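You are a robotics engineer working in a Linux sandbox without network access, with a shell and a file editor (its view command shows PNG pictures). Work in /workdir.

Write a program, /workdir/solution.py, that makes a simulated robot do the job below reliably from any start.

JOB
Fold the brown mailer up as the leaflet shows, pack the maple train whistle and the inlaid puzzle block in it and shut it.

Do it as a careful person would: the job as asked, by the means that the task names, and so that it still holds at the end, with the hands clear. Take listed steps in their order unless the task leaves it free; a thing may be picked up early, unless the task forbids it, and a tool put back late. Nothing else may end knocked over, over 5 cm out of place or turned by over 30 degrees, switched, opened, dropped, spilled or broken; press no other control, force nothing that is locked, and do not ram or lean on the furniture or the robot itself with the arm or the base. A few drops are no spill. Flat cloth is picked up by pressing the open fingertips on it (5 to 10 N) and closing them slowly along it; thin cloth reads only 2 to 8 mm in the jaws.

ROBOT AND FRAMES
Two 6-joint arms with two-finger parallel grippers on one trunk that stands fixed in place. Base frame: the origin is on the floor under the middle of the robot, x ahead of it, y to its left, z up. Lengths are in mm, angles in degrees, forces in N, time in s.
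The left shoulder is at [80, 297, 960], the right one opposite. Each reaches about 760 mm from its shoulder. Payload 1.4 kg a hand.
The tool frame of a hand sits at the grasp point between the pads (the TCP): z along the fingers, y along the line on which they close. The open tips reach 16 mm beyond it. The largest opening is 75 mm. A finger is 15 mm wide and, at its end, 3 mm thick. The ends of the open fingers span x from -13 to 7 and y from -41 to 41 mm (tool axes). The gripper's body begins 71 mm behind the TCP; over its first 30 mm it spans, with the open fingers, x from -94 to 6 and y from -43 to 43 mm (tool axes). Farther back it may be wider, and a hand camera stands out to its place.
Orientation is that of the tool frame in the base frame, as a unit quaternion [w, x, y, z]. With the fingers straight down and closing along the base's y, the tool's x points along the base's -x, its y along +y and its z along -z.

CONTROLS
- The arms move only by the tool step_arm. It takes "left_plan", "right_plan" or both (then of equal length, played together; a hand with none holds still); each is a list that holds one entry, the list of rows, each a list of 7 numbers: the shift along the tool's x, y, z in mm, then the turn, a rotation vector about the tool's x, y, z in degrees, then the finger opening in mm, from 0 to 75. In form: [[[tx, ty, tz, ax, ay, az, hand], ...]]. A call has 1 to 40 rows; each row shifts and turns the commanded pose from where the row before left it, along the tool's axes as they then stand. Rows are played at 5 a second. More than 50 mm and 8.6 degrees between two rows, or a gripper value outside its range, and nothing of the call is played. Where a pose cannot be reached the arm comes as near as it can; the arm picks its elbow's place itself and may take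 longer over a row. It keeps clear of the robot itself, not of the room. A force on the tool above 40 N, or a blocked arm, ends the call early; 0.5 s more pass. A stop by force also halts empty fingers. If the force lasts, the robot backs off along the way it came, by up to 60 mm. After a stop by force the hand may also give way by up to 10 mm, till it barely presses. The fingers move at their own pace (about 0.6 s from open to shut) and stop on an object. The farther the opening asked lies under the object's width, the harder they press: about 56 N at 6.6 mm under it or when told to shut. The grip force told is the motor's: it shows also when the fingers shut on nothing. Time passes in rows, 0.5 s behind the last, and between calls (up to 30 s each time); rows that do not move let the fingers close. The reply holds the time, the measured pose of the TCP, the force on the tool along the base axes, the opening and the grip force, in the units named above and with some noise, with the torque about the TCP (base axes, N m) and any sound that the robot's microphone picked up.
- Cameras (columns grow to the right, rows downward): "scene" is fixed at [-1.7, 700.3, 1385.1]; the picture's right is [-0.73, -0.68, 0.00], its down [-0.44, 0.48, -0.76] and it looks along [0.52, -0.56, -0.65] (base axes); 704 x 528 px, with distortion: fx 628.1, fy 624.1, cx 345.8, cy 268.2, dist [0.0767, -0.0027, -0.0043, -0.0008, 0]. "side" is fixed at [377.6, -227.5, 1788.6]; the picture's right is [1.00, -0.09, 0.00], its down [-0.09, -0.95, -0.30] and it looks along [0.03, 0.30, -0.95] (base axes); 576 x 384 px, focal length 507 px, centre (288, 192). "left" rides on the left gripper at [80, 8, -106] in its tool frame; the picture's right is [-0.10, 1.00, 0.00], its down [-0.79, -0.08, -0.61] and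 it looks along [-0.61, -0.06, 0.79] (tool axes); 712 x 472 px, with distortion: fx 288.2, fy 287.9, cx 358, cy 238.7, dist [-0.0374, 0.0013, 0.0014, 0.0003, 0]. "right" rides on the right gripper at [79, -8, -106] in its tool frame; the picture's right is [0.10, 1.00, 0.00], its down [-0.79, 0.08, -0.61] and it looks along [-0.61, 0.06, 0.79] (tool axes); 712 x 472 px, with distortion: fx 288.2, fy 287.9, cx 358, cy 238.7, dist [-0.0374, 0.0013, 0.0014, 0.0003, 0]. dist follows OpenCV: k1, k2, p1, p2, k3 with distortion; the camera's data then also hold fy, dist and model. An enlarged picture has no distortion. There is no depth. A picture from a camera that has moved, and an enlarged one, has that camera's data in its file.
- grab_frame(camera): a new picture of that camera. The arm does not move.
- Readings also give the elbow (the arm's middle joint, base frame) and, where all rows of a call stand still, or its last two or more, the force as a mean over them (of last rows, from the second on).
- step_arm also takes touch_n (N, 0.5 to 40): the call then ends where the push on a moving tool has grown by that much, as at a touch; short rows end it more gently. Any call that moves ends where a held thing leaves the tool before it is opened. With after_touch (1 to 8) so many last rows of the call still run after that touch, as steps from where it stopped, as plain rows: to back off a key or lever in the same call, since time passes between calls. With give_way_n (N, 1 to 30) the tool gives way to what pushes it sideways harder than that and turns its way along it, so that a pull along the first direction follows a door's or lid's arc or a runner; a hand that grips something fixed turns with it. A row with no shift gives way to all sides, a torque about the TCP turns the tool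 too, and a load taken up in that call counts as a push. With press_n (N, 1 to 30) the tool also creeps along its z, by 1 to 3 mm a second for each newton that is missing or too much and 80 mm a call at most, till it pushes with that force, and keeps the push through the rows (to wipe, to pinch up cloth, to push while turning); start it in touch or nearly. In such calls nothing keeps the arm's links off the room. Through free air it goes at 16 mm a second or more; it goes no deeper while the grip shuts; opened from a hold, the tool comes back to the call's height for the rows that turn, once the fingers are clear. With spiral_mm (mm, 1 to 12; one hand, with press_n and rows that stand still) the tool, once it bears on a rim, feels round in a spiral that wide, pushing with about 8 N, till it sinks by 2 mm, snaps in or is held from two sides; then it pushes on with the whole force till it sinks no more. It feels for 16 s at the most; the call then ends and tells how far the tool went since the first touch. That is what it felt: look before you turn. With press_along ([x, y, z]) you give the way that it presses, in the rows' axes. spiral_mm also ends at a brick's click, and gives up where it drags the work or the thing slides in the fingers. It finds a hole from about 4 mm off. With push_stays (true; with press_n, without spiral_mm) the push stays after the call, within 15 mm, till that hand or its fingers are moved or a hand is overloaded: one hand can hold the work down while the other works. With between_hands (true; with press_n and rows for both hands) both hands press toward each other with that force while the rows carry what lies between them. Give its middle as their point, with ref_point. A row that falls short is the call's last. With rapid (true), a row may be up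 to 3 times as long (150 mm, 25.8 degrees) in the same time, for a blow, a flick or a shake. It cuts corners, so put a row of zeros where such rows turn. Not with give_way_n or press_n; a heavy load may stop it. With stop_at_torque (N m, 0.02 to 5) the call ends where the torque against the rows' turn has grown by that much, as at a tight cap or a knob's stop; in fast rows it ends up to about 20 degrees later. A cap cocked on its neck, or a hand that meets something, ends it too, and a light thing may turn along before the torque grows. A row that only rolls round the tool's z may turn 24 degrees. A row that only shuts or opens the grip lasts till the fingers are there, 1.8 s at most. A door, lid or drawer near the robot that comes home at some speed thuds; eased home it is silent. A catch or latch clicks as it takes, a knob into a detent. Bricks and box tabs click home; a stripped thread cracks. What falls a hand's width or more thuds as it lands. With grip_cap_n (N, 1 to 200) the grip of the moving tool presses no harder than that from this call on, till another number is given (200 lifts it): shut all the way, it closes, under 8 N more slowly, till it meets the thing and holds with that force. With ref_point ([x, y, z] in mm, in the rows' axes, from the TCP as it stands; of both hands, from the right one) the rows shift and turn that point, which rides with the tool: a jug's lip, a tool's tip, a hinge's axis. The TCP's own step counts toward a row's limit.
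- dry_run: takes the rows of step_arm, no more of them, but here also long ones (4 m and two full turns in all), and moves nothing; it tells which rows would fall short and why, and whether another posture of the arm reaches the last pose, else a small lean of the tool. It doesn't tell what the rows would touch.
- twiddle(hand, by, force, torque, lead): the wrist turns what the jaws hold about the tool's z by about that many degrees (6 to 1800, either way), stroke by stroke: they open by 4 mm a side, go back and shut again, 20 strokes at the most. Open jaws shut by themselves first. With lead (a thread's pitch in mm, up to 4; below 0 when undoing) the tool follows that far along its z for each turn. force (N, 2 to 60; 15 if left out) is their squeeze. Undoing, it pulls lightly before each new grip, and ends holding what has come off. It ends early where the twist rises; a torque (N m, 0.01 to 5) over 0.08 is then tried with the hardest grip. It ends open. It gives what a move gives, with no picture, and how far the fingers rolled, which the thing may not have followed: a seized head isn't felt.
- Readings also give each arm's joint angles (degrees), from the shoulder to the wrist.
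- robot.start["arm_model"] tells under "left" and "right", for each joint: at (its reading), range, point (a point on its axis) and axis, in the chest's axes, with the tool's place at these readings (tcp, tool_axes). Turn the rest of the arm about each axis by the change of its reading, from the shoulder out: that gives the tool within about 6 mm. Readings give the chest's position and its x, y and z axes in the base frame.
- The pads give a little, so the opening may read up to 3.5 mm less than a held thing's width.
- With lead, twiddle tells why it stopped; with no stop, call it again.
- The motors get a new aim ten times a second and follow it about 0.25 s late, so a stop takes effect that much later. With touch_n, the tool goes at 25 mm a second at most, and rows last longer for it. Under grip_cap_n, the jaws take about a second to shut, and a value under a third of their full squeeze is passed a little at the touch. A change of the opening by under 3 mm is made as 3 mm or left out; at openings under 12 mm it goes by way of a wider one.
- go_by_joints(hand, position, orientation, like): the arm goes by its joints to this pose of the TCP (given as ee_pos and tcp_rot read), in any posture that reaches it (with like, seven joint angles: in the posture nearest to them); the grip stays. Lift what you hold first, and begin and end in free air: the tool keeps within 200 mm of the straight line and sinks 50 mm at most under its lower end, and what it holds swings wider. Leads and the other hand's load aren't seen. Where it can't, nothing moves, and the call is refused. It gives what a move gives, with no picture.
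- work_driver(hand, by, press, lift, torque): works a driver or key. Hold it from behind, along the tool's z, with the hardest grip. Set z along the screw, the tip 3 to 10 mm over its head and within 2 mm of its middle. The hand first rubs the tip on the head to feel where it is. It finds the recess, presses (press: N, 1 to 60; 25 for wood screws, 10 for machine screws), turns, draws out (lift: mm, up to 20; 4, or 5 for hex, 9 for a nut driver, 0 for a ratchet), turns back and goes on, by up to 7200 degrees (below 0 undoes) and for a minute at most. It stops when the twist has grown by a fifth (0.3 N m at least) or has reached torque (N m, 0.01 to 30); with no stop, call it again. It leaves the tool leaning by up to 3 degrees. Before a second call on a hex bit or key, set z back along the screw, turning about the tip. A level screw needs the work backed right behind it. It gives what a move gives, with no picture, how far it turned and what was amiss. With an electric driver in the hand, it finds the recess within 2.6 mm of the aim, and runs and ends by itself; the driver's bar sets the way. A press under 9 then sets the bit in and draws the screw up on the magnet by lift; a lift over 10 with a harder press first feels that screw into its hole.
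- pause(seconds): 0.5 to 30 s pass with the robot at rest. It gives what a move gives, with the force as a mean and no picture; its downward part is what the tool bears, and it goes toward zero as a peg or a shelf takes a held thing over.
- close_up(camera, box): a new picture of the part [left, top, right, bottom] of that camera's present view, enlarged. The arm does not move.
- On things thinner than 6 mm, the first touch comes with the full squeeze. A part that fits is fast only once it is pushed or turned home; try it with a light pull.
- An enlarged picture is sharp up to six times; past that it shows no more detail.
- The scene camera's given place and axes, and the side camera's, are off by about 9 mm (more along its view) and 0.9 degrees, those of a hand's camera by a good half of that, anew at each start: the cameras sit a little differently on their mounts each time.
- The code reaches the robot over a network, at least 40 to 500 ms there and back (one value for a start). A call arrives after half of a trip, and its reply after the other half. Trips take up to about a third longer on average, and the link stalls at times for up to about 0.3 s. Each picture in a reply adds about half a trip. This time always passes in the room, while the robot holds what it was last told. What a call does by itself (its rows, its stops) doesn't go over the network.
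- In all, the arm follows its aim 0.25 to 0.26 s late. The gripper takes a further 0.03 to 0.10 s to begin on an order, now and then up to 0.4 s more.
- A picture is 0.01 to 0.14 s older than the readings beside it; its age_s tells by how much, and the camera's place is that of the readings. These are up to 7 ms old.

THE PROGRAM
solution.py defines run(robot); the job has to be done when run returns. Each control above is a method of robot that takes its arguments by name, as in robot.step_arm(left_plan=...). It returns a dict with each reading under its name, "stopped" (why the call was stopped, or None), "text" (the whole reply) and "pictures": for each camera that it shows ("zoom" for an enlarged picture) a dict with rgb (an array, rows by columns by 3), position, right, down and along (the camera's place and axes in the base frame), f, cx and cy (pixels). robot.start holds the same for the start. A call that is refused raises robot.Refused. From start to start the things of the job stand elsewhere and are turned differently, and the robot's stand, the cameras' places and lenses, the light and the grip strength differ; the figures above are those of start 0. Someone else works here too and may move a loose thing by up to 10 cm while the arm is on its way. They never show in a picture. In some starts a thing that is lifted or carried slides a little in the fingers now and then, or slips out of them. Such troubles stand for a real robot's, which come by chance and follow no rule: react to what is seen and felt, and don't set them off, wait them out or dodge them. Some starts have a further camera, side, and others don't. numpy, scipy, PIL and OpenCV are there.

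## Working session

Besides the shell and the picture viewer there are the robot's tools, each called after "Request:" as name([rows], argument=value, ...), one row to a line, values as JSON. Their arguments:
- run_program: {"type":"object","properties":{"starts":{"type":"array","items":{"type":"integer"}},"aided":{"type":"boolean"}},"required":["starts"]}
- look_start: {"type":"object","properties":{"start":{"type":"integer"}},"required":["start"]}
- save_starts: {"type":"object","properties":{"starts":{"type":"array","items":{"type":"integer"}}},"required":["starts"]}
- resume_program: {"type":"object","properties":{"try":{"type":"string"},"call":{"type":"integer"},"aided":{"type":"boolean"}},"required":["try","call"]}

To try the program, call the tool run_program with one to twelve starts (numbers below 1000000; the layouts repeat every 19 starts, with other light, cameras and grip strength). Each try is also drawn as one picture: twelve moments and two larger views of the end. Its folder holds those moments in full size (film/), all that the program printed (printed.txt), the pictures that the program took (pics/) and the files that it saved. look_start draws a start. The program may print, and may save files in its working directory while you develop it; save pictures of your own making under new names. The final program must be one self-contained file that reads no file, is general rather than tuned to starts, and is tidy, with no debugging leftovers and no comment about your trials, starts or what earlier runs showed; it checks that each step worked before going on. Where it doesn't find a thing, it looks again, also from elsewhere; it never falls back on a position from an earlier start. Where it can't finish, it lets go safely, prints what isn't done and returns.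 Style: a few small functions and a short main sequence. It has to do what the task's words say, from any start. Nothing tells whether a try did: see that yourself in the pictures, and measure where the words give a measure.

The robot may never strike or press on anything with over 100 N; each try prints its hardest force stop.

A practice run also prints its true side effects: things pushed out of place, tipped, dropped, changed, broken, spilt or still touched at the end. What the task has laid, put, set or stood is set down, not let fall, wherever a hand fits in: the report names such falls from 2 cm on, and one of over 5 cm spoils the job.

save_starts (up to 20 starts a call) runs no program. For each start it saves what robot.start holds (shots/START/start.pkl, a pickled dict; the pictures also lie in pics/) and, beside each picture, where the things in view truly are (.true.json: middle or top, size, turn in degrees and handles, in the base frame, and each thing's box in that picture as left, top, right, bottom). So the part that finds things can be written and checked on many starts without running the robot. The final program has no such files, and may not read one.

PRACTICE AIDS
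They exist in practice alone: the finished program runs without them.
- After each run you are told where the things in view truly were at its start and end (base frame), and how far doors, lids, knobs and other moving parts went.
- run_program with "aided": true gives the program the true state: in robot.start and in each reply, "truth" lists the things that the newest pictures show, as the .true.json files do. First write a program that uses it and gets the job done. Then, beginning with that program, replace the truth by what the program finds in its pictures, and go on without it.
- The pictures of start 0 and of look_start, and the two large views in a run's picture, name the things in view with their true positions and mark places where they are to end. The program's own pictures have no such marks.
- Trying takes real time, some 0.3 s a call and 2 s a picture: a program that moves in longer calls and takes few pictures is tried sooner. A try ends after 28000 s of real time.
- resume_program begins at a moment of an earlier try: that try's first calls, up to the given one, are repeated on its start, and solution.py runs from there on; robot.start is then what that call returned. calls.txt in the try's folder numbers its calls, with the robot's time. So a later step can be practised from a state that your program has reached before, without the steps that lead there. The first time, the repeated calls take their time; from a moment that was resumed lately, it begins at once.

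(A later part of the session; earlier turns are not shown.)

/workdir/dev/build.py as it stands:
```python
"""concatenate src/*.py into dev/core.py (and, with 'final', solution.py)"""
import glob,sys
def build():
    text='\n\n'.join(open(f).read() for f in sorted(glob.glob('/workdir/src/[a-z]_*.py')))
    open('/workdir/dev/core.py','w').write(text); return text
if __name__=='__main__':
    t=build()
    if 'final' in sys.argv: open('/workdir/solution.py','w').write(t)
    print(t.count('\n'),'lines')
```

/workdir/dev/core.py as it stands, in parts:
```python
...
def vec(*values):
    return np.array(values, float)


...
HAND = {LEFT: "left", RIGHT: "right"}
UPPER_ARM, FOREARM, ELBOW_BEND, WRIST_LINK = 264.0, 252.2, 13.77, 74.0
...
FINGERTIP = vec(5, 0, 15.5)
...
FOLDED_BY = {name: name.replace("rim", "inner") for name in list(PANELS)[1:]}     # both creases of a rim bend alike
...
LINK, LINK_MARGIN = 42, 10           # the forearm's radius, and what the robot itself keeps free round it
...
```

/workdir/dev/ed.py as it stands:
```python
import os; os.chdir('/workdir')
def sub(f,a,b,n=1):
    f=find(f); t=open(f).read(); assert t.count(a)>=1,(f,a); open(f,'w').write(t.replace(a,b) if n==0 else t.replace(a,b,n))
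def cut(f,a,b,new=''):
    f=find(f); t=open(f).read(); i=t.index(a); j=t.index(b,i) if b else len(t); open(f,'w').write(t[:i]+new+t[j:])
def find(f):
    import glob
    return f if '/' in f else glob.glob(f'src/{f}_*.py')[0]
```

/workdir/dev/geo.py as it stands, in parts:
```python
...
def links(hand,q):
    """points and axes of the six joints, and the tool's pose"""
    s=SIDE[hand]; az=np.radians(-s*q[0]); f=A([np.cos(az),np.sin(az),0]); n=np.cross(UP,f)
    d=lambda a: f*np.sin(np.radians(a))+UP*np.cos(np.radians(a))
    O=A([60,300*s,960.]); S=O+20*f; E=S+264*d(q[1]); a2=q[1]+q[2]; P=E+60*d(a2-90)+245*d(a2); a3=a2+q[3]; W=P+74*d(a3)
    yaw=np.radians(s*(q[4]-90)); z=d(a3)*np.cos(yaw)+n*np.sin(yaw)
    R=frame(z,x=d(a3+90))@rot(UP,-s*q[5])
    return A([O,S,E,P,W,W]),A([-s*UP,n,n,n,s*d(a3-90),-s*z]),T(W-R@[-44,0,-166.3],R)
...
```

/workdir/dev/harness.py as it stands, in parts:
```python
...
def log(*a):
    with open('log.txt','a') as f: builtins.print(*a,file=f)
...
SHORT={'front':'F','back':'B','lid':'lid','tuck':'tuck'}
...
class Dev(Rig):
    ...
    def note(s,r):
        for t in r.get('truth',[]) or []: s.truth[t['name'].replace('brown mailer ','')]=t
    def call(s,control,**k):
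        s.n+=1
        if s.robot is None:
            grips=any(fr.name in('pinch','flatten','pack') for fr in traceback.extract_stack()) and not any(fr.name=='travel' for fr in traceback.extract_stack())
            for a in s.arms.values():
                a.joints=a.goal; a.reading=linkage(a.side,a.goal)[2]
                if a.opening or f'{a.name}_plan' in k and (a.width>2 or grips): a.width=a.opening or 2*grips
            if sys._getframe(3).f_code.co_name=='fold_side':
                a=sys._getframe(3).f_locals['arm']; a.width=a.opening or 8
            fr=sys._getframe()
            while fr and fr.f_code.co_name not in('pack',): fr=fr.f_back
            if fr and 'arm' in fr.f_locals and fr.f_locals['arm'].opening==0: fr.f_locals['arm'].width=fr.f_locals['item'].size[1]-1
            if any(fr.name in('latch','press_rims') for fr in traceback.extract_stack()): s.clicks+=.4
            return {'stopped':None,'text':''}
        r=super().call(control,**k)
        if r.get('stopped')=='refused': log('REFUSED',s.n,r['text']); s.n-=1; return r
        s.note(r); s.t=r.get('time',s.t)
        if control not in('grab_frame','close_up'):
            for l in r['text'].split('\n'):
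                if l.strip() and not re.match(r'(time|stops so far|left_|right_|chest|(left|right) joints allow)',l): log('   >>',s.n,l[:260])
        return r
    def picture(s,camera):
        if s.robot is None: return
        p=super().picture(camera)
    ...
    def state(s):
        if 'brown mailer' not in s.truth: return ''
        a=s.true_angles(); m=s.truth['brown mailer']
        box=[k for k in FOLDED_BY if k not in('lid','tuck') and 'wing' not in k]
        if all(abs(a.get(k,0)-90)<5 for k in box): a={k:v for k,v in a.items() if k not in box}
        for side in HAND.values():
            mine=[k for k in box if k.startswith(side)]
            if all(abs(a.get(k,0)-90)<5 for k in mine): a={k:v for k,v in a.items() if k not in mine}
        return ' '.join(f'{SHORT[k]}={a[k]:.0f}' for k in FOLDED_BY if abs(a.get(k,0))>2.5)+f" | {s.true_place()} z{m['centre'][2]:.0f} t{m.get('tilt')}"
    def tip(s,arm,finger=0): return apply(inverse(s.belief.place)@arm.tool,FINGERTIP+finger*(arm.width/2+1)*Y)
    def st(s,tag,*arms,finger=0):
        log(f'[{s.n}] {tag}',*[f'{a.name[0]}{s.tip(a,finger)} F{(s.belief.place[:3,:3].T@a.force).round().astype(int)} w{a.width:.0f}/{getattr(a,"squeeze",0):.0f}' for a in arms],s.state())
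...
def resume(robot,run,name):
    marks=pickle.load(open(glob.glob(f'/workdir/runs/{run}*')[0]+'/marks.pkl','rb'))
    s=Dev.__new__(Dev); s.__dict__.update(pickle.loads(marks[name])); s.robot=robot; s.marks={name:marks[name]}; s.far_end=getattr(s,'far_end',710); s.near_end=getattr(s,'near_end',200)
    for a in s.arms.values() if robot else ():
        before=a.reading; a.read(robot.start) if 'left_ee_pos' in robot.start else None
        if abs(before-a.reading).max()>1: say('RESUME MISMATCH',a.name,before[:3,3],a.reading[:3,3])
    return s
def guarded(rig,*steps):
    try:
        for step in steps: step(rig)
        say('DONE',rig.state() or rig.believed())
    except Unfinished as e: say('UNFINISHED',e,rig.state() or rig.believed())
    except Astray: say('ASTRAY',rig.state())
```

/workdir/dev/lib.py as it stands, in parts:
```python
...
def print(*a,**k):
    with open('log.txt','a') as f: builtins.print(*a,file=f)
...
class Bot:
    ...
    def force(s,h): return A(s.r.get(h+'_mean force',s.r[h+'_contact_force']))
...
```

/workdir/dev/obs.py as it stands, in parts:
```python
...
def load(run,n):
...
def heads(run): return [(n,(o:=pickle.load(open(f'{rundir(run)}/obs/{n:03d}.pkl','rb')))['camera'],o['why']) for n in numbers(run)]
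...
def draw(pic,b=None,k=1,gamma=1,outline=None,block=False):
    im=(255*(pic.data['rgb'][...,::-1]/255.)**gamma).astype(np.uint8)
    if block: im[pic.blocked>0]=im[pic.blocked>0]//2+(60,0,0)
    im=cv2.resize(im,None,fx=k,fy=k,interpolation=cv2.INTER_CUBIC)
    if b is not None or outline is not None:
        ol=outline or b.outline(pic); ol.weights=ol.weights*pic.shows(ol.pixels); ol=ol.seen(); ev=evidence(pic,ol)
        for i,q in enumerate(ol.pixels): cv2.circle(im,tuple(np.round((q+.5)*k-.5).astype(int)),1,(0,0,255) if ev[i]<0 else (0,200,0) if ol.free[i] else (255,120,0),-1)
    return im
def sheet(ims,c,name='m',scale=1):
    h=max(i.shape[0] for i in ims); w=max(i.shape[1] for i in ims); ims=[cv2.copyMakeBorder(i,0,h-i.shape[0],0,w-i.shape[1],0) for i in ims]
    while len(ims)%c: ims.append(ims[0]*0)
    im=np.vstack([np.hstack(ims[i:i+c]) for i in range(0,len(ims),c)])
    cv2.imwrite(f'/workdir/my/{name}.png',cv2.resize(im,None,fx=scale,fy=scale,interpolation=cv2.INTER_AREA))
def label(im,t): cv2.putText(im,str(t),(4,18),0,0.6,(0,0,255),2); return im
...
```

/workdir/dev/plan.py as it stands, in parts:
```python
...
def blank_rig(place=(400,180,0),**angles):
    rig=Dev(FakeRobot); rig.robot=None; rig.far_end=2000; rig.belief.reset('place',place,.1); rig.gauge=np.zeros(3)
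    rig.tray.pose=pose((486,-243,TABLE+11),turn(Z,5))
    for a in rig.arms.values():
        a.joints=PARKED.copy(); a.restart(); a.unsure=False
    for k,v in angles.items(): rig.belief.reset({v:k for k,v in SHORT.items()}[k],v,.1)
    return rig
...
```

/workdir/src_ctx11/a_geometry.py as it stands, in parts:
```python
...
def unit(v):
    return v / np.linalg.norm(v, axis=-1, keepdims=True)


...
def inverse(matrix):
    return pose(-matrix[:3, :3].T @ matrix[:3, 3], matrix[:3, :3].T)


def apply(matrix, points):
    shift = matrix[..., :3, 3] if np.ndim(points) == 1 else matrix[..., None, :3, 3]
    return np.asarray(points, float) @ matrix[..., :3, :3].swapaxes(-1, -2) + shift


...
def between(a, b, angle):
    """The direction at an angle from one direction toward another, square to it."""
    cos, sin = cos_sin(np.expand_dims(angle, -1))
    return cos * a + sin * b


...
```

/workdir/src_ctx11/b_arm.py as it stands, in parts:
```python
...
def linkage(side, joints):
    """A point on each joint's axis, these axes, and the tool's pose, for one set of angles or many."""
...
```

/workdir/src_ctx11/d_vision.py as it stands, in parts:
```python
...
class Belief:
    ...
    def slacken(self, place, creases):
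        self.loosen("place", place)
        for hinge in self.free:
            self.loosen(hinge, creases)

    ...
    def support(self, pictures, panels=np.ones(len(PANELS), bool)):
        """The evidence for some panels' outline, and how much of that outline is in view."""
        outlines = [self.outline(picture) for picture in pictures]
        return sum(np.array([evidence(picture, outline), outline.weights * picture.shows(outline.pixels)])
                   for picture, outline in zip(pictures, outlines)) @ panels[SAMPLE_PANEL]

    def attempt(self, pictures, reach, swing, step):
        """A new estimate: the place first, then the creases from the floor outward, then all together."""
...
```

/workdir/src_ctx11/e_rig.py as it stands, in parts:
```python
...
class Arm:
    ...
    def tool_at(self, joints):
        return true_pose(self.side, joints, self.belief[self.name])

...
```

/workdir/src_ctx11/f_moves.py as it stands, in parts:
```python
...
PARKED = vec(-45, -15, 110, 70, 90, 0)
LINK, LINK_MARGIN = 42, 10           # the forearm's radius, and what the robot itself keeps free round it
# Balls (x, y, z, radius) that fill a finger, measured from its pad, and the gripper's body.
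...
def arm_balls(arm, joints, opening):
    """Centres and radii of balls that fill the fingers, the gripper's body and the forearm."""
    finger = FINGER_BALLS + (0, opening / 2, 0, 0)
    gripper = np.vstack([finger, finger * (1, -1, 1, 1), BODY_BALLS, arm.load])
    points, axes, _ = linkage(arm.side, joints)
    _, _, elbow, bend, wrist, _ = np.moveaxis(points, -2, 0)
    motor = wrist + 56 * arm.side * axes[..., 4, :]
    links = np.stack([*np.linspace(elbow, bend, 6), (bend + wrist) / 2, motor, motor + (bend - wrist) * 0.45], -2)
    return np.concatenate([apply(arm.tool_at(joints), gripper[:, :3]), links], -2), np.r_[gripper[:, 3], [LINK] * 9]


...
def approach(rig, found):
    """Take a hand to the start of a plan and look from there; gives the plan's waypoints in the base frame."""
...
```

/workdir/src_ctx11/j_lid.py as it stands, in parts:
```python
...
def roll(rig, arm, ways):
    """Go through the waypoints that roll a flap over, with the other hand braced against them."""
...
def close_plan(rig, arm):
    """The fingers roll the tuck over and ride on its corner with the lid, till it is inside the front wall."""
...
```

```bash
cd /workdir/runs; for s in 44 41 45; do echo == $s; awk '/MARK wings/{f=1} f' 064_start$s/log.txt | cut -c1-210 | head -$([ $s = 44 ] && echo 24 || echo 12); done
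```

```text
== 44
MARK wings 676 t=2166 F=90 B=90 tuck=45 LO=90 LT=79 LI=100 Lf=90 Lb=90 LW=172 RO=90 RT=79 RI=100 Rf=90 Rb=90 RW=72 | [399.  60.   4.] z742 t0 05:12
--- steadied left <function close_lid at 0x7fd48b2d3880>
flatten [ 2.  4.  6.  6.  7.  7.  4.  1. -1.] 3.9281488338601074
[678] glance 131/134 [1.7 1.6 0.7] 
[690] roll r[ 60.4 -60.6 121.8] F[-3 -3  2] w6/20 l[ 58.2  61.2 115.9] F[2 2 0] w6/10 F=90 B=90 lid=-3 tuck=45 LO=90 LT=79 LI=100 Lf=90 Lb=90 LW=172 RO=90 RT=79 RI=100 Rf=90 Rb=90 RW=172 | [398.  61.   5.] z742
--- steadied left <function close_lid at 0x7fd48b2d3880>
[695] unrolled l[ 37. 129. 140.] F[-2 -1  1] w75/0 F=90 B=90 lid=-3 tuck=45 LO=90 LT=79 LI=100 Lf=90 Lb=90 LW=104 RO=90 RT=79 RI=100 Rf=90 Rb=90 RW=172 | [397.  66.   2.] z742 t0
[700] t=2240 seen 0.54 lid=-4 tuck=45 LW=103 RW=173 | [392.  65.   2.] 
--- steadied left <function close_lid at 0x7fd48b2d3880>
MARK close 700 t=2240 F=90 B=90 lid=-3 tuck=45 LO=90 LT=79 LI=100 Lf=90 Lb=90 LW=104 RO=90 RT=79 RI=100 Rf=90 Rb=90 RW=172 | [398.  68.   2.] z742 t0 05:13
close [-2. 11. 16. 18. 15. 11.  9. 25. 27. 28. 28. 27. 28. 28. 25. 22.  7. 15. 15.  9. 52.] 5.543804399784792
[702] glance 105/119 [1.2 0.1 0.1] 
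[715] roll l[ 52.6   8.3 175.4] F[ 0  0 10] w43/0 r[ 64.9 -58.6 123.7] F[-1  0 -4] w5/56 F=90 B=90 lid=-3 tuck=45 LO=90 LT=79 LI=100 Lf=90 Lb=90 LW=103 RO=90 RT=79 RI=100 Rf=90 Rb=90 RW=172 | [402.  69.   1.] z
[716] vee l[ 50.3   7.1 174.5] F[ 5  1 10] w39/1 r[ 64.  -59.5 121.6] F[ 0 -2  2] w5/56 F=90 B=90 lid=-3 tuck=45 LO=90 LT=79 LI=100 Lf=90 Lb=90 LW=103 RO=90 RT=79 RI=100 Rf=90 Rb=90 RW=172 | [402.  69.   1.] z7
[720] unrolled r[  43.9 -130.7  133.5] F[-1  1  0] w75/0 F=90 B=90 tuck=38 LO=90 LT=79 LI=100 Lf=90 Lb=90 LW=103 RO=90 RT=79 RI=100 Rf=90 Rb=90 RW=104 | [402.  69.   1.] z741 t0
back up [7. 2.] 0.775850308019163
[727] close l[ 21.7   7.4 171.5] F[ 1  2 14] w39/0 r[ 66.  -15.9  45. ] F[-2  0  1] w0/40 F=90 B=91 lid=11 tuck=35 LO=90 LT=79 LI=100 Lf=90 Lb=90 LW=103 RO=90 RT=79 RI=100 Rf=90 Rb=90 RW=104 | [402.  69.   1.] 
[728] close l[ 19.6   6.6 168.6] F[-1  3 16] w39/0 r[ 64.8 -15.3  44.7] F[1 0 0] w0/40 F=90 B=91 lid=11 tuck=36 LO=90 LT=79 LI=100 Lf=90 Lb=90 LW=103 RO=90 RT=79 RI=100 Rf=90 Rb=90 RW=104 | [402.  69.   1.] z74
[729] close l[ 31.4   5.3 167.1] F[ 0  3 15] w40/2 r[ 64.5 -15.2  44.5] F[2 0 0] w0/41 F=90 B=91 lid=5 tuck=37 LO=90 LT=79 LI=100 Lf=90 Lb=90 LW=103 RO=90 RT=79 RI=100 Rf=90 Rb=90 RW=104 | [402.  69.   1.] z741
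[730] close l[ 40.2   4.1 163.9] F[ 1  4 13] w40/3 r[ 64.3 -14.6  42.7] F[4 0 0] w0/41 F=90 B=91 tuck=40 LO=90 LT=79 LI=100 Lf=90 Lb=90 LW=103 RO=90 RT=79 RI=100 Rf=90 Rb=90 RW=104 | [402.  69.   1.] z741 t0
   >> 731 stopped in row 3 (left hand): the force on the tool passed its limit at 40 N (the readings are from after the stop); the commanded pose is now the measured one
[732] close l[ 14.1   2.4 141.2] F[-1  4 16] w40/3 r[ 59.1 -15.5  47.9] F[0 0 0] w0/40 F=90 B=91 lid=13 tuck=44 LO=90 LT=79 LI=100 Lf=90 Lb=90 LW=103 RO=90 RT=79 RI=100 Rf=90 Rb=90 RW=103 | [391.  67.   2.] z74
[733] close l[ 12.8   1.4 139.4] F[-2  3 14] w40/3 r[ 56.7 -15.1  45.2] F[3 0 0] w0/40 F=90 B=91 lid=16 tuck=49 LO=90 LT=79 LI=100 Lf=90 Lb=90 LW=103 RO=90 RT=79 RI=100 Rf=90 Rb=90 RW=103 | [391.  67.   2.] z74
[734] close l[ 16.3  -0.3 136.3] F[-3  4 16] w40/4 r[ 54.8 -15.   46.8] F[-3 -1  1] w0/40 F=90 B=91 lid=17 tuck=60 LO=90 LT=79 LI=100 Lf=90 Lb=90 LW=103 RO=90 RT=79 RI=100 Rf=90 Rb=90 RW=103 | [392.  66.   2.] 
== 41
MARK wings 618 t=2111 F=90 B=90 tuck=45 LO=90 LT=79 LI=100 Lf=90 Lb=90 LW=172 RW=71 | [389.  85.   4.] z742 t0 05:11
--- steadied left <function close_lid at 0x7ff9aaaef880>
flatten [ 4.  8. 10.  9. 12.  8.  4.  1. -1.] 3.1084645885222937
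[620] glance 94/136 [1.5 1.4 0.8] 
[633] roll r[ 60.3 -61.  122.2] F[-4 -3  1] w7/9 l[ 58.4  59.8 120.5] F[0 2 0] w6/51 F=90 B=90 tuck=45 LO=90 LT=79 LI=100 Lf=90 Lb=90 LW=172 RW=172 | [389.  87.   4.] z742 t0
--- steadied left <function close_lid at 0x7ff9aaaef880>
[638] unrolled l[ 39.6 123.4 157.7] F[-2 -1  1] w75/0 F=90 B=90 lid=-3 tuck=45 LO=90 LT=79 LI=100 Lf=90 Lb=90 LW=104 RW=172 | [390.  89.   3.] z742 t0
[643] t=2188 seen 0.68 lid=-4 tuck=45 LW=102 RW=173 | [390.  89.   3.] 
--- steadied left <function close_lid at 0x7ff9aaaef880>
MARK close 643 t=2188 F=90 B=90 lid=-3 tuck=45 LO=90 LT=79 LI=100 Lf=90 Lb=90 LW=104 RW=172 | [391.  90.   3.] z742 t0 05:12
close [-7.  6. 11. 13. 15. 11.  9. 20. 22. 23. 28. 26. 28. 28. 25. 22.  7. 15. 15.  9. 47.] 13.108529598363317
[645] glance 94/119 [1.6 0.1 0.2] 
== 45
MARK wings 646 t=2066 F=90 B=90 tuck=46 LO=90 LT=79 LI=100 Lf=90 Lb=90 LW=172 RW=71 | [389.  63.   4.] z742 t0 05:11
--- steadied left <function close_lid at 0x7f9bdae43880>
flatten [ 1.  3.  4.  5.  6.  7.  4.  1. -1.] 4.418495042635429
[648] glance 104/131 [2.2 0.8 0.9] 
[661] roll r[ 56.9 -58.7 115.1] F[-1 -2  1] w7/23 l[ 55.9  56.3 120.9] F[-2  0  0] w6/58 F=90 B=90 tuck=45 LO=90 LT=79 LI=100 Lf=90 Lb=90 LW=172 RW=172 | [386.  61.   5.] z742 t0
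--- steadied left <function close_lid at 0x7f9bdae43880>
[666] unrolled l[ 34.8 123.7 147.1] F[-1 -2  2] w75/0 F=90 B=90 tuck=45 LO=90 LT=79 LI=100 Lf=90 Lb=90 LW=104 RW=172 | [387.  65.   3.] z742 t0
[671] t=2141 seen 0.60 tuck=45 LW=102 RW=173 | [386.  60.   3.] !! off [-0.2 -4.1  0.2] 
--- steadied left <function close_lid at 0x7f9bdae43880>
MARK close 671 t=2141 F=90 B=90 tuck=45 LO=90 LT=79 LI=100 Lf=90 Lb=90 LW=104 RW=172 | [388.  66.   3.] z742 t0 05:12
close [-5.  7. 12. 14. 15. 11.  9. 21. 22. 24. 28. 26. 28. 28. 25. 22.  7. 15. 15.  9. 46.] 8.928869951616903
[673] glance 101/118 [ 0.2 -0.3  0.2] !! off [-0.3 -5.   0.1] 
```

```bash
cd /workdir/dev; cat > /tmp/e.py <<'E'
from ed import *
sub('dev/harness.py',"""        s.note(r); s.t=r.get('time',s.t)
""","""        s.note(r); s.t=r.get('time',s.t)
        with open('trace.txt','a') as f:
            for a in s.arms.values():
                if f'{a.name}_plan' in k:
                    q=np.delete(r[f'{a.name}_joint angles'],2)
                    builtins.print(s.n,[fr.name for fr in traceback.extract_stack()][-5:-3],a.name[0],'goal',a.goal,'cmd',a.command-a.goal,'got',a.joints-a.goal,'real',q-a.joints,'F',a.force.round(),'T',r[f'{a.name}_wrist_torque'],f'w{a.width:.0f}',file=f)
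""")
sub('dev/harness.py',"""        box=[k for k in FOLDED_BY if k not in('lid','tuck') and 'wing' not in k]
""","""        box=[k for k in FOLDED_BY if k not in('lid','tuck') and 'wing' not in k]
        for side in HAND.values():
            if 78<a.get(side+' rim',0)<92 and abs(a[side+' rim']+a[side+' inner']-180)<3: a[side+' rim']=a[side+' inner']=90
        if all(abs(a.get(k,0)-90)<5 for k in('front','back')): a['front']=a['back']=90.01
""")
sub('dev/harness.py',"""        return ' '.join(f'{SHORT[k]}={a[k]:.0f}' for k in FOLDED_BY if abs(a.get(k,0))>2.5)+""","""        return ' '.join(f'{SHORT[k]}={a[k]:.0f}' for k in FOLDED_BY if abs(a.get(k,0))>2.5 and a[k]!=90.01)+""")
E
python3 - < /tmp/e.py; python3 build.py; cat > ../solution.py <<'E'
import sys; sys.path.insert(0,'/workdir/dev')
from plan import *
def go(rig):
    arm=rig.left; found=close_plan(rig,arm); ways=approach(rig,found); rig.st('ready',arm)
    for i in range(1,9): roll(rig,arm,ways[i:i+1]); log('   want',apply(inverse(rig.belief.place)@ways[i].tool,FINGERTIP),ways[i].opening)
def run(robot):
    guarded(resume(robot,'064_start44','close'),go)
E
```

```text
1927 lines
```

Request:
resume_program(try="064_start44", call=700, aided=true)

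```text
start 44: the program ran to its end; ended at 2263 s after 15 calls; force stops 0; side effects: toy mailer lid is still touched; toy mailer right dust is still touched; picture: runs/065_start44/film.png
truly, at the start (base frame, mm): brown mailer middle [397.0, 57.0, 741.0], turned -103.0 degrees; maple train whistle middle [540.0, -360.0, 752.0], turned -71.0 degrees; brown mailer inside top [401.0, 56.0, 743.0], turned -103.0 degrees; inlaid puzzle block middle [623.0, -336.0, 752.0], turned -78.0 degrees; brown mailer front wall middle [311.0, 76.0, 741.0], turned to 0.0 degrees (shut 90.0, open 0.0); brown mailer left front ear middle [340.0, 194.0, 741.0], turned to -0.0 degrees (shut 90.0, open 0.0); brown mailer right front ear middle [285.0, -42.0, 741.0], turned to -0.0 degrees (shut 90.0, open 0.0); brown mailer left outer wall middle [426.0, 181.0, 741.0], turned to -0.0 degrees (shut 90.0, open 0.0); brown mailer right outer wall middle [369.0, -68.0, 741.0], turned to -0.0 degrees (shut 90.0, open 0.0); brown mailer left wall top middle [434.0, 213.0, 741.0], turned to 0.0 degrees (shut 90.0, open 0.0); brown mailer back wall middle [484.0, 37.0, 741.0], turned to -0.0 degrees (shut 90.0, open 0.0); brown mailer right wall top middle [361.0, -100.0, 741.0], turned to 0.0 degrees (shut 90.0, open 0.0); brown mailer left inner wall middle [441.0, 245.0, 741.0], turned to 0.0 degrees (shut 90.0, open 0.0); brown mailer left back ear middle [510.0, 155.0, 741.0], turned to 0.0 degrees (shut 90.0, open 0.0); brown mailer right back ear middle [455.0, -81.0, 741.0], turned to 0.0 degrees (shut 90.0, open 0.0); brown mailer right inner wall middle [354.0, -132.0, 741.0], turned to 0.0 degrees (shut 90.0, open 0.0)
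truly, at the end (base frame, mm): brown mailer middle [400.0, 69.0, 742.0], turned -88.0 degrees; maple train whistle middle [435.0, 66.0, 752.0], turned -86.0 degrees; brown mailer inside top [404.0, 69.0, 743.0], turned -88.0 degrees; inlaid puzzle block middle [386.0, 43.0, 752.0], turned -88.0 degrees; brown mailer tuck flap middle [448.0, 71.0, 935.0], turned to 45.3 degrees (shut 90.0, open 0.0); brown mailer right lid wing middle [461.0, 6.0, 860.0], turned to 172.0 degrees (shut 90.0, open 0.0); brown mailer lid middle [462.0, 71.0, 858.0], turned to -3.0 degrees (shut 90.0, open 0.0); brown mailer right wall top middle [402.0, -26.0, 802.0], turned to 79.3 degrees (shut 90.0, open 0.0); brown mailer right back ear middle [435.0, -25.0, 770.0], turned to 89.5 degrees (shut 90.0, open 0.0); brown mailer left lid wing middle [439.0, 152.0, 860.0], turned to 103.4 degrees (shut 90.0, open 0.0); brown mailer right inner wall middle [402.0, -22.0, 773.0], turned to 99.9 degrees (shut 90.0, open 0.0); brown mailer right outer wall middle [402.0, -29.0, 772.0], turned to 89.6 degrees (shut 90.0, open 0.0); brown mailer back wall middle [459.0, 71.0, 771.0], turned to 89.7 degrees (shut 90.0, open 0.0); brown mailer right front ear middle [369.0, -27.0, 770.0], turned to 89.5 degrees (shut 90.0, open 0.0); brown mailer left wall top middle [397.0, 164.0, 801.0], turned to 79.3 degrees (shut 90.0, open 0.0); brown mailer front wall middle [341.0, 68.0, 771.0], turned to 89.9 degrees (shut 90.0, open 0.0)
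truly, parts that move: brown mailer front wall turns from 90 (shut) to 0 (open) degrees: 0 at the start, -0.8 to 137.3 on the way, 89.9 at the end; brown mailer left front ear turns from 90 (shut) to 0 (open) degrees: -0 at the start, -34.9 to 155.5 on the way, 89.5 at the end; brown mailer right front ear turns from 90 (shut) to 0 (open) degrees: -0 at the start, -3.7 to 153 on the way, 89.5 at the end; brown mailer left outer wall turns from 90 (shut) to 0 (open) degrees: -0 at the start, -0 to 90.5 on the way, 89.6 at the end; brown mailer right outer wall turns from 90 (shut) to 0 (open) degrees: -0 at the start, -0.2 to 90.5 on the way, 89.6 at the end; brown mailer left wall top turns from 90 (shut) to 0 (open) degrees: 0 at the start, 0 to 82.5 on the way, 79.3 at the end; brown mailer back wall turns from 90 (shut) to 0 (open) degrees: -0 at the start, -0.4 to 147.6 on the way, 89.7 at the end; brown mailer right wall top turns from 90 (shut) to 0 (open) degrees: 0 at the start, 0 to 91.5 on the way, 79.3 at the end
DONE lid=-3 tuck=45 LW=103 RW=172 | [400.  69.   2.] z742 t0
```

```bash
cd /workdir/runs/065_start44; cut -c1-160 log.txt; cut -c1-250 trace.txt | grep ' l goal' | head -8
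```

```text
[702] glance 95/117 [ 1.2  0.5 -0.1] 
[707] ready l[ 79.   21.5 251.6] F[-1  0 -2] w32/0 lid=-3 tuck=45 LW=104 RW=172 | [398.  69.   2.] z742 t0
[708] roll l[ 67.7   5.2 218. ] F[ 5 -2  2] w32/0 r[ 62.3 -59.1 121.7] F[0 0 2] w6/56 lid=-3 tuck=45 LW=104 RW=172 | [398.  69.   2.] z742 t0
   want [ 74.8   0.  211.9] 32
[709] roll l[ 39.4   9.6 195.5] F[ 5 -1  4] w50/0 r[ 72.8 -61.4 125.8] F[-3  0 -3] w6/56 tuck=52 LW=104 RW=172 | [411.  70.   1.] z743 t1
   want [ 64.1  -0.  199.6] 50.0
[710] roll l[ 39.8   9.4 192.7] F[3 0 4] w50/1 r[ 72.7 -61.8 124.7] F[-4  0 -5] w6/56 tuck=53 LW=104 RW=172 | [410.  68.   1.] z742 t1
   want [ 60.1   0.  194.2] 50.0
[711] roll l[ 39.7   9.3 190.7] F[3 0 5] w50/0 r[ 72.4 -61.3 124.8] F[-1 -1 -4] w6/56 tuck=56 LW=104 RW=172 | [410.  68.   1.] z742 t1
   want [ 57.1   0.  188.1] 50.0
[712] roll l[ 41.    9.2 188.3] F[3 0 5] w50/0 r[ 71.3 -59.8 125.2] F[-2 -1 -4] w5/56 tuck=59 LW=104 RW=172 | [410.  68.   1.] z742 t1
   want [ 55.2   0.  181.7] 50.0
[713] roll l[ 46.9   8.3 184.8] F[1 0 4] w50/0 r[ 68.5 -58.7 125.7] F[-1  0 -3] w6/56 lid=-3 tuck=49 LW=103 RW=172 | [408.  69.   1.] z743 t1
   want [ 54.1   0.  175. ] 49.24554406957466
[714] roll l[ 48.2   9.  176.9] F[ 1 -1  6] w46/0 r[ 63.5 -58.  123.9] F[ 0 -1 -5] w6/56 lid=-3 tuck=45 LW=103 RW=172 | [400.  69.   2.] z742 t0
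   want [ 53.4   0.  168.3] 46.97315101789185
[715] roll l[ 50.    9.1 176. ] F[1 0 9] w43/0 r[ 63.  -57.7 123.9] F[ 0 -1 -5] w6/55 lid=-3 tuck=45 LW=103 RW=172 | [400.  69.   2.] z742 t0
   want [ 53.4   0.  161.9] 43.55417375936834
DONE lid=-3 tuck=45 LW=103 RW=172 | [400.  69.   2.] z742 t0
701 ['approach', 'travel'] l goal [ 22.6  41.1  41.6  83.6  62.9 -65.2] cmd [ 0.2 -0.  -0.2  0.2 -0.3 -0.3] got [-0.   0.4 -1.4 -0.7  0.4  0.4] real [-0.   0.  -0.1  0.1 -0.  -0. ] F [ 2. -0.  1.] T [0.03, -0.06, 0.03] w32
703 ['go', 'approach'] l goal [ 22.7  41.1  41.6  83.8  62.8 -65.3] cmd [ 0.2 -0.  -0.2  0.2 -0.3 -0.3] got [ 0.   0.6 -1.9 -0.7  0.4 -0.1] real [-0.1 -0.2  0.3 -0.1 -0.  -0. ] F [-3.  1. -2.] T [-0.03, -0.14, 0.03] w32
704 ['settle', 'settle'] l goal [ 22.7  41.1  41.6  83.8  62.8 -65.3] cmd [ 0.1 -0.5  1.3  0.7 -0.6 -0.2] got [ 0.1  0.4  1.1 -0.6  0.2  0.2] real [-0.   0.1 -0.2  0.2 -0.1 -0. ] F [ 4. -1.  0.] T [-0.01, -0.06, 0.01] w32
705 ['settle', 'settle'] l goal [ 22.7  41.1  41.6  83.8  62.8 -65.3] cmd [ 0.  -0.8  0.5  1.2 -0.8 -0.3] got [ 0.   0.2 -0.3 -0.4 -0.3 -0.2] real [-0.  -0.1  0.2 -0.1 -0.1  0. ] F [ 1. -0. -1.] T [-0.03, -0.07, 0.01] w32
706 ['settle', 'settle'] l goal [ 22.7  41.1  41.6  83.8  62.8 -65.3] cmd [ 0.  -1.   0.7  1.5 -0.5 -0.2] got [-0.1  0.2 -0.2 -0.4 -0.4 -0.2] real [ 0.  -0.1  0.2 -0.1  0.1  0. ] F [ 4. -1.  1.] T [0.01, -0.1, -0.01] w32
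707 ['settle', 'settle'] l goal [ 22.7  41.1  41.6  83.8  62.8 -65.3] cmd [ 0.1 -1.1  0.8  1.8 -0.2 -0. ] got [-0.   0.2 -0.4 -0.1 -0.1 -0.2] real [-0.  -0.2  0.4 -0.3 -0.   0.1] F [-2.  0. -2.] T [-0.09, -0.13, -0.03] w32
708 ['go', 'roll'] l goal [ 25.5  39.   54.5  71.6  63.3 -62.2] cmd [ 0.1 -2.3  1.2  1.5  0.4  0.6] got [-0.1 -0.7 -0.5  2.3  0.3  0.4] real [-0.1  0.  -0.   0.  -0.1 -0. ] F [ 5. -1.  2.] T [0.0, 0.0, 0.0] w32
709 ['go', 'roll'] l goal [ 26.1  35.4  63.2  66.1  63.4 -61.5] cmd [ 0.8 -0.8  2.7  6.1 -0.3  1.4] got [ 0.4 -0.3  1.1  4.7  0.1  0.9] real [-0.  -0.   0.   0.1 -0.  -0.1] F [ 5. -1.  4.] T [0.03, -0.03, 0.02] w50
```

```bash
cd /workdir/dev; grep -h DONE ../runs/064_start4[15]/log.txt | cut -c1-200; cat > /tmp/e.py <<'E'
from ed import *
# upper arm in the pictures' masks
sub('f',"""    _, _, elbow, bend, wrist, _ = np.moveaxis(points, -2, 0)
""","""    _, root, elbow, bend, wrist, _ = np.moveaxis(points, -2, 0)
""")
sub('f',"""    links = np.stack([*np.linspace(elbow, bend, 6), (bend + wrist) / 2, motor, motor + (bend - wrist) * 0.45], -2)
    return np.concatenate([apply(arm.tool_at(joints), gripper[:, :3]), links], -2), np.r_[gripper[:, 3], [LINK] * 9]
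""","""    links = [*np.linspace(root, elbow, 7)[2:-1], *np.linspace(elbow, bend, 6),
             (bend + wrist) / 2, motor, motor + (bend - wrist) * 0.45]
    return (np.concatenate([apply(arm.tool_at(joints), gripper[:, :3]), np.stack(links, -2)], -2),
            np.r_[gripper[:, 3], [LINK] * len(links)])
""")
sub('f',"the gripper's body and the forearm.","the gripper's body and the arm's links.")
sub('f',"# the forearm's radius, and","# a link's radius, and")
E
python3 - < /tmp/e.py; python3 build.py; cat t51.py; cat t43.py | head -40
```

```text
DONE F=89 B=91 lid=91 tuck=88 LO=90 LT=80 LI=100 Lf=90 Lb=90 LW=103 RW=103 | [384.  99.   1.] z741 t0
DONE F=89 B=91 lid=91 tuck=88 LO=90 LT=79 LI=100 Lf=90 Lb=90 LW=103 RW=103 | [377.  75.   1.] z741 t0
1929 lines
"""show recorded pictures with the truthful outline: run:n ..."""
from obs import *
ims=[]; k=float(os.environ.get('K',1)); R=os.environ.get('RUN','064')
for a in sys.argv[1:]:
    r,n=a.split(':'); r=f'{R}_start{r}'; n=min((m for m in numbers(r)),key=lambda m:abs(m-int(n))); o=load(r,n); b=o['belief']
    if not os.environ.get('B'):
        for h,v in o['angles'].items(): b[h]=v
    g=deepcopy(b); g.refine([o['pic']],b,8); f,s=g.support([o['pic']])
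    ims.append(label(draw(o['pic'],None if os.environ.get('RAW') else g,k,.7,block=not os.environ.get('RAW')),f"{a} {n} {o['camera']} {f:.0f}/{s:.0f}"))
sheet(ims,min(len(ims),int(os.environ.get('C',3))),'m',float(os.environ.get('S',.8)))
"""replay surveys: single step from the recorded belief, camera errors chained"""
from obs import *
def groups(R):
    out=[];cur=[]
    for n,c,w in heads(R):
        if w=='survey': cur.append(n)
        elif w=='study': out.append(cur+[n]); cur=[]
    return out
def errs(b,o,g,lim=6):
    e=b['place']-o['place']-g; d={SHORT[k]:f"{b[k]:.0f}/{o['angles'][k]:.0f}±{b.doubt(k):.0f}" for k in HINGES if abs(b[k]-o['angles'][k])>lim}
    return e,d
def slacken(b,o):
    closed=all(b[k]>80 and b.doubt(k)<1 for k in('left inner','right inner'))
    for k in HINGES:
        if not closed or k in('lid','tuck') or 'wing' in k: b.loosen(k,2)
    if b['lid']>80: b.loosen('lid',15); b.loosen('tuck',15)
def replay(R,only=None):
    o=load(R,[n for n,c,w in heads(R) if c=='scene'][0]); cams=deepcopy(o['belief']); gauge=cams['place']-o['place']
    g=deepcopy(cams); g.seek([o['pic']],24,4,4); g.refine([o['pic']],cams,12); cams=g; E=[]; t0=time.time()
    for ns in groups(R):
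        os_=[load(R,n) for n in ns]; b=os_[0]['belief']; pics=[o['pic'] for o in os_]
        i=np.concatenate([b.slots[k] for k in('left','right','scene')]); j=np.setdiff1d(np.arange(len(b.mean)),i)
        b.mean[i]=cams.mean[i]; b.covariance[np.ix_(i,i)]=cams.covariance[np.ix_(i,i)]; b.covariance[np.ix_(i,j)]=0; b.covariance[np.ix_(j,i)]=0
        b.reset('place',b['place'],(5,5,2))
        for p in pics: b.reset(p.camera,np.zeros(6),SHAKE)
        slacken(b,os_[-1])
        g,f,s=b.attempt(pics,20,8,4); wide=''
        if f<0.45*s:
            g2,f2,s2=b.attempt(pics,112,32,8); wide=f'wide {f/s:.2f}>{f2/s2:.2f}'
            if f2>f: g,f,s=g2,f2,s2
        e,d=errs(g,os_[-1],gauge); E.append((*e,f/s))
        if only and ns[-1] in only: sheet([label(draw(o['pic'],g,1.3,.8)[:520,100:820],o['n']) for o in os_],3,f'm{only.index(ns[-1])}')
        if d or wide or abs(e).max()>4: print(' ',ns[-1],e,f'{f/s:.2f}',wide,*[f'{k}={v}' for k,v in d.items()])
        if f>0.45*s: cams=g
    E=np.array(E); print(R,'mean',E.mean(0),'sd',E.std(0),f'fit {E[:,3].min():.2f} {E[:,3].mean():.2f} {(time.time()-t0)/len(E):.1f}s',flush=True)
if __name__=='__main__':
    if len(sys.argv)>2 and sys.argv[2].isdigit(): replay(sys.argv[1],list(map(int,sys.argv[2:])))
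    else:
        for R in sys.argv[1:] or RUNS: replay(R)
```

```bash
cd /workdir/dev; cat > t54.py <<'E'
"""replay single surveys as recorded: run:n(scene picture)"""
from obs import *
def groups(R):
    out=[];cur=[]
    for n,c,w in heads(R):
        if w=='survey': cur.append(n)
        elif w=='study': out.append(cur+[n]); cur=[]
        if w=='survey' and c=='scene': out.append(cur); cur=[]
    return out
ims=[]
for a in sys.argv[1:]:
    r,n=a.split(':'); R=f"{os.environ.get('RUN','064')}_start{r}"; ns=min(groups(R),key=lambda g:abs(g[-1]-int(n)))
    os_=[load(R,n) for n in ns]; b=os_[-1]['belief']; pics=[o['pic'] for o in os_]; b.slacken((3,3,1),2)
    g,f,s=b.attempt(pics,20,8,4); o=os_[-1]
    print(a,ns,f'{f/s:.2f}',[g.support([p]).round().tolist() for p in pics],g['place']-o['place'],{SHORT[k]:f"{g[k]:.0f}/{o['angles'][k]:.0f}(prior {b[k]:.0f})" for k in HINGES if abs(g[k]-o['angles'][k])>6})
    ims+=[label(draw(p,g,1,.7,block=True),f'{a} {p.camera}') for p in pics]
sheet(ims,int(os.environ.get('C',4)),'m',float(os.environ.get('S',.6)))
E
grep -n 'UNSEEN' -B4 ../runs/064_start39/log.txt | cut -c1-200 | head -20;  python3 t54.py 40:620 39:645 39:664
```

```text
276-pinch right [18. 22. 16. 16. 16. 16. 16. 16. 11.] 2.1
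277-[653] shut r[ 66.3 -57.7 197.6] F[-2 -1  0] w2/58 F=90 B=90 lid=-3 LO=90 LT=79 LI=100 Lf=90 Lb=90 LW=172 RO=90 RT=79 RI=101 Rf=90 Rb=90 RW=72 | [372.  62.   2.] z743 t1
278-[654] bend r[ 45.  -55.9 181.1] F[-1 -1  3] w2/57 l[ 60.   59.1 119.8] F[1 2 0] w6/13 F=90 B=90 tuck=79 LO=90 LT=79 LI=100 Lf=90 Lb=90 LW=172 RO=90 RT=79 RI=101 Rf=90 Rb=90 RW=72 | [376.  63.   3.
279-[658] away r[ 29.1 -91.4 209.2] F[ 2  2 -1] w32/0 F=90 B=90 tuck=46 LO=90 LT=79 LI=100 Lf=90 Lb=90 LW=172 RO=90 RT=79 RI=100 Rf=90 Rb=90 RW=72 | [377.  63.   3.] z743 t1
280:[664] t=2389 !! UNSEEN 0.25 lid=-4 tuck=47 LW=172 RW=118 | [380.  63.   2.] ?RW=118/71
281:[668] t=2404 !! UNSEEN 0.22 lid=-4 tuck=47 LW=172 RW=118 | [380.  63.   2.] ?RW=118/71
282:[672] t=2422 !! UNSEEN 0.29 lid=-4 tuck=47 LW=172 RW=118 | [380.  63.   2.] ?RW=118/71
40:620 [618, 620] 0.52 [[213.0, 440.0], [94.0, 151.0]] [ 7.2 -0.8 -0.5] {}
39:645 [643, 645] 0.41 [[281.0, 536.0], [1.0, 146.0]] [ 6.6  0.6 -0.1] {'RW': '139/72(prior 69)'}
39:664 [662, 664] 0.25 [[265.0, 540.0], [-85.0, 169.0]] [ 6.9  0.4 -0.2] {'RW': '118/71(prior 118)'}
```

View /workdir/my/m.png

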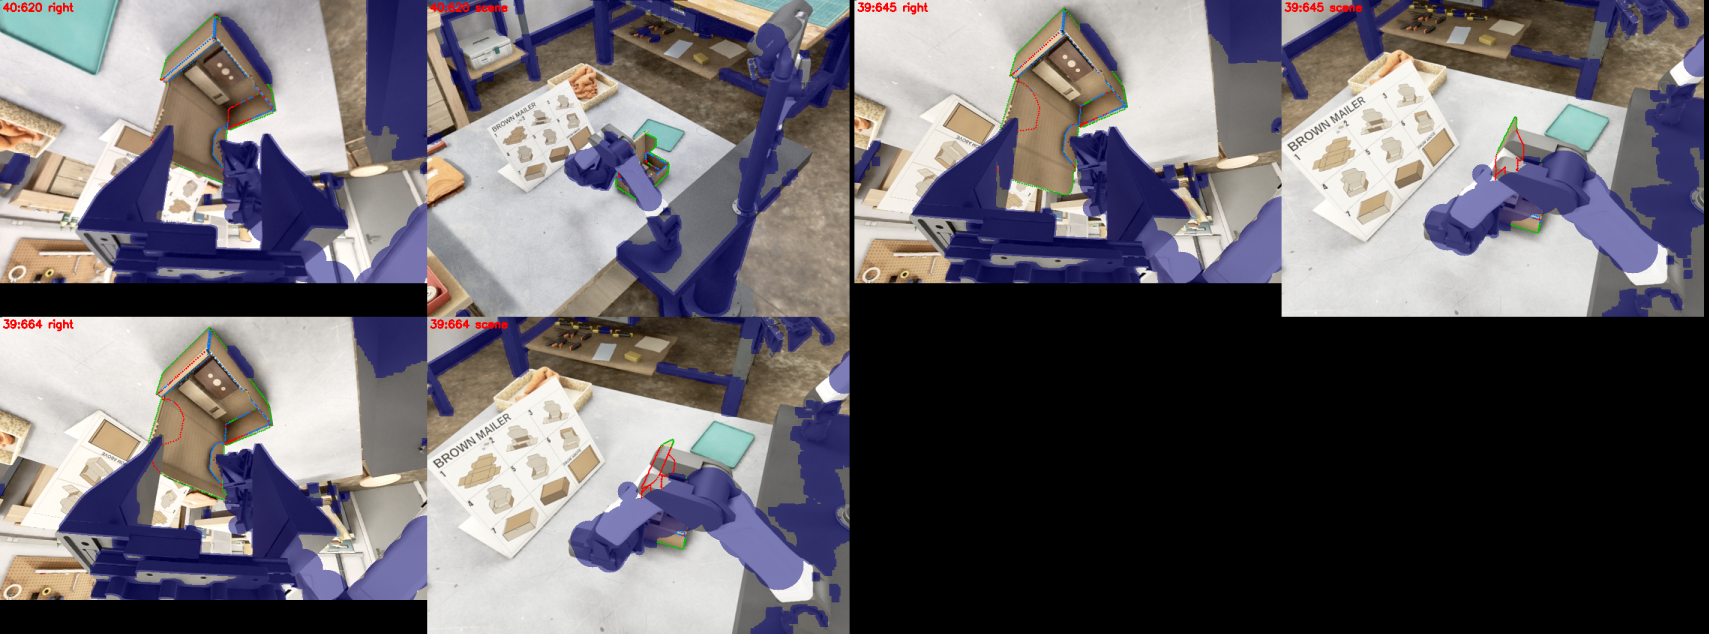

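```bash
cd /workdir/dev; cat > /tmp/e.py <<'E'
from ed import *
sub('f',"""    links = [*np.linspace(root, elbow, 7)[2:-1], *np.linspace(elbow, bend, 6),
""","""    crank = elbow - 60 * between(np.cross(axes[..., 2, :], unit(bend - elbow)), unit(elbow - bend), ELBOW_BEND)
    links = [*np.linspace(root, elbow, 7)[2:], *np.linspace(crank, bend, 6),
""")
E
python3 - < /tmp/e.py; python3 build.py; python3 -c "
from obs import *
r=blank_rig(); a=r.left; c,_=arm_balls(a,vec(0,0,90,0,90,0),0); print(c[-14:]); print(linkage(1,vec(0,0,90,0,90,0))[0])"; C=3 S=.75 python3 t54.py 40:620 39:645 39:664
```

```text
1930 lines
[[  80.   300.  1048. ]
 [  80.   300.  1092. ]
 [  80.   300.  1136. ]
 [  80.   300.  1180. ]
 [  80.   300.  1224. ]
 [  80.   300.  1284. ]
 [ 129.   300.  1284. ]
 [ 178.   300.  1284. ]
 [ 227.   300.  1284. ]
 [ 276.   300.  1284. ]
 [ 325.   300.  1284. ]
 [ 362.   300.  1284. ]
 [ 399.   300.  1340. ]
 [ 365.7  300.  1340. ]]
[[  60.  300.  960.]
 [  80.  300.  960.]
 [  80.  300. 1224.]
 [ 325.  300. 1284.]
 [ 399.  300. 1284.]
 [ 399.  300. 1284.]]
40:620 [618, 620] 0.52 [[213.0, 440.0], [94.0, 151.0]] [ 7.2 -0.8 -0.5] {}
39:645 [643, 645] 0.58 [[259.0, 478.0], [94.0, 132.0]] [ 6.6  0.5 -0. ] {}
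39:664 [662, 664] 0.50 [[267.0, 541.0], [61.0, 111.0]] [ 6.9  0.6 -0.1] {'RW': '118/71(prior 118)'}
```

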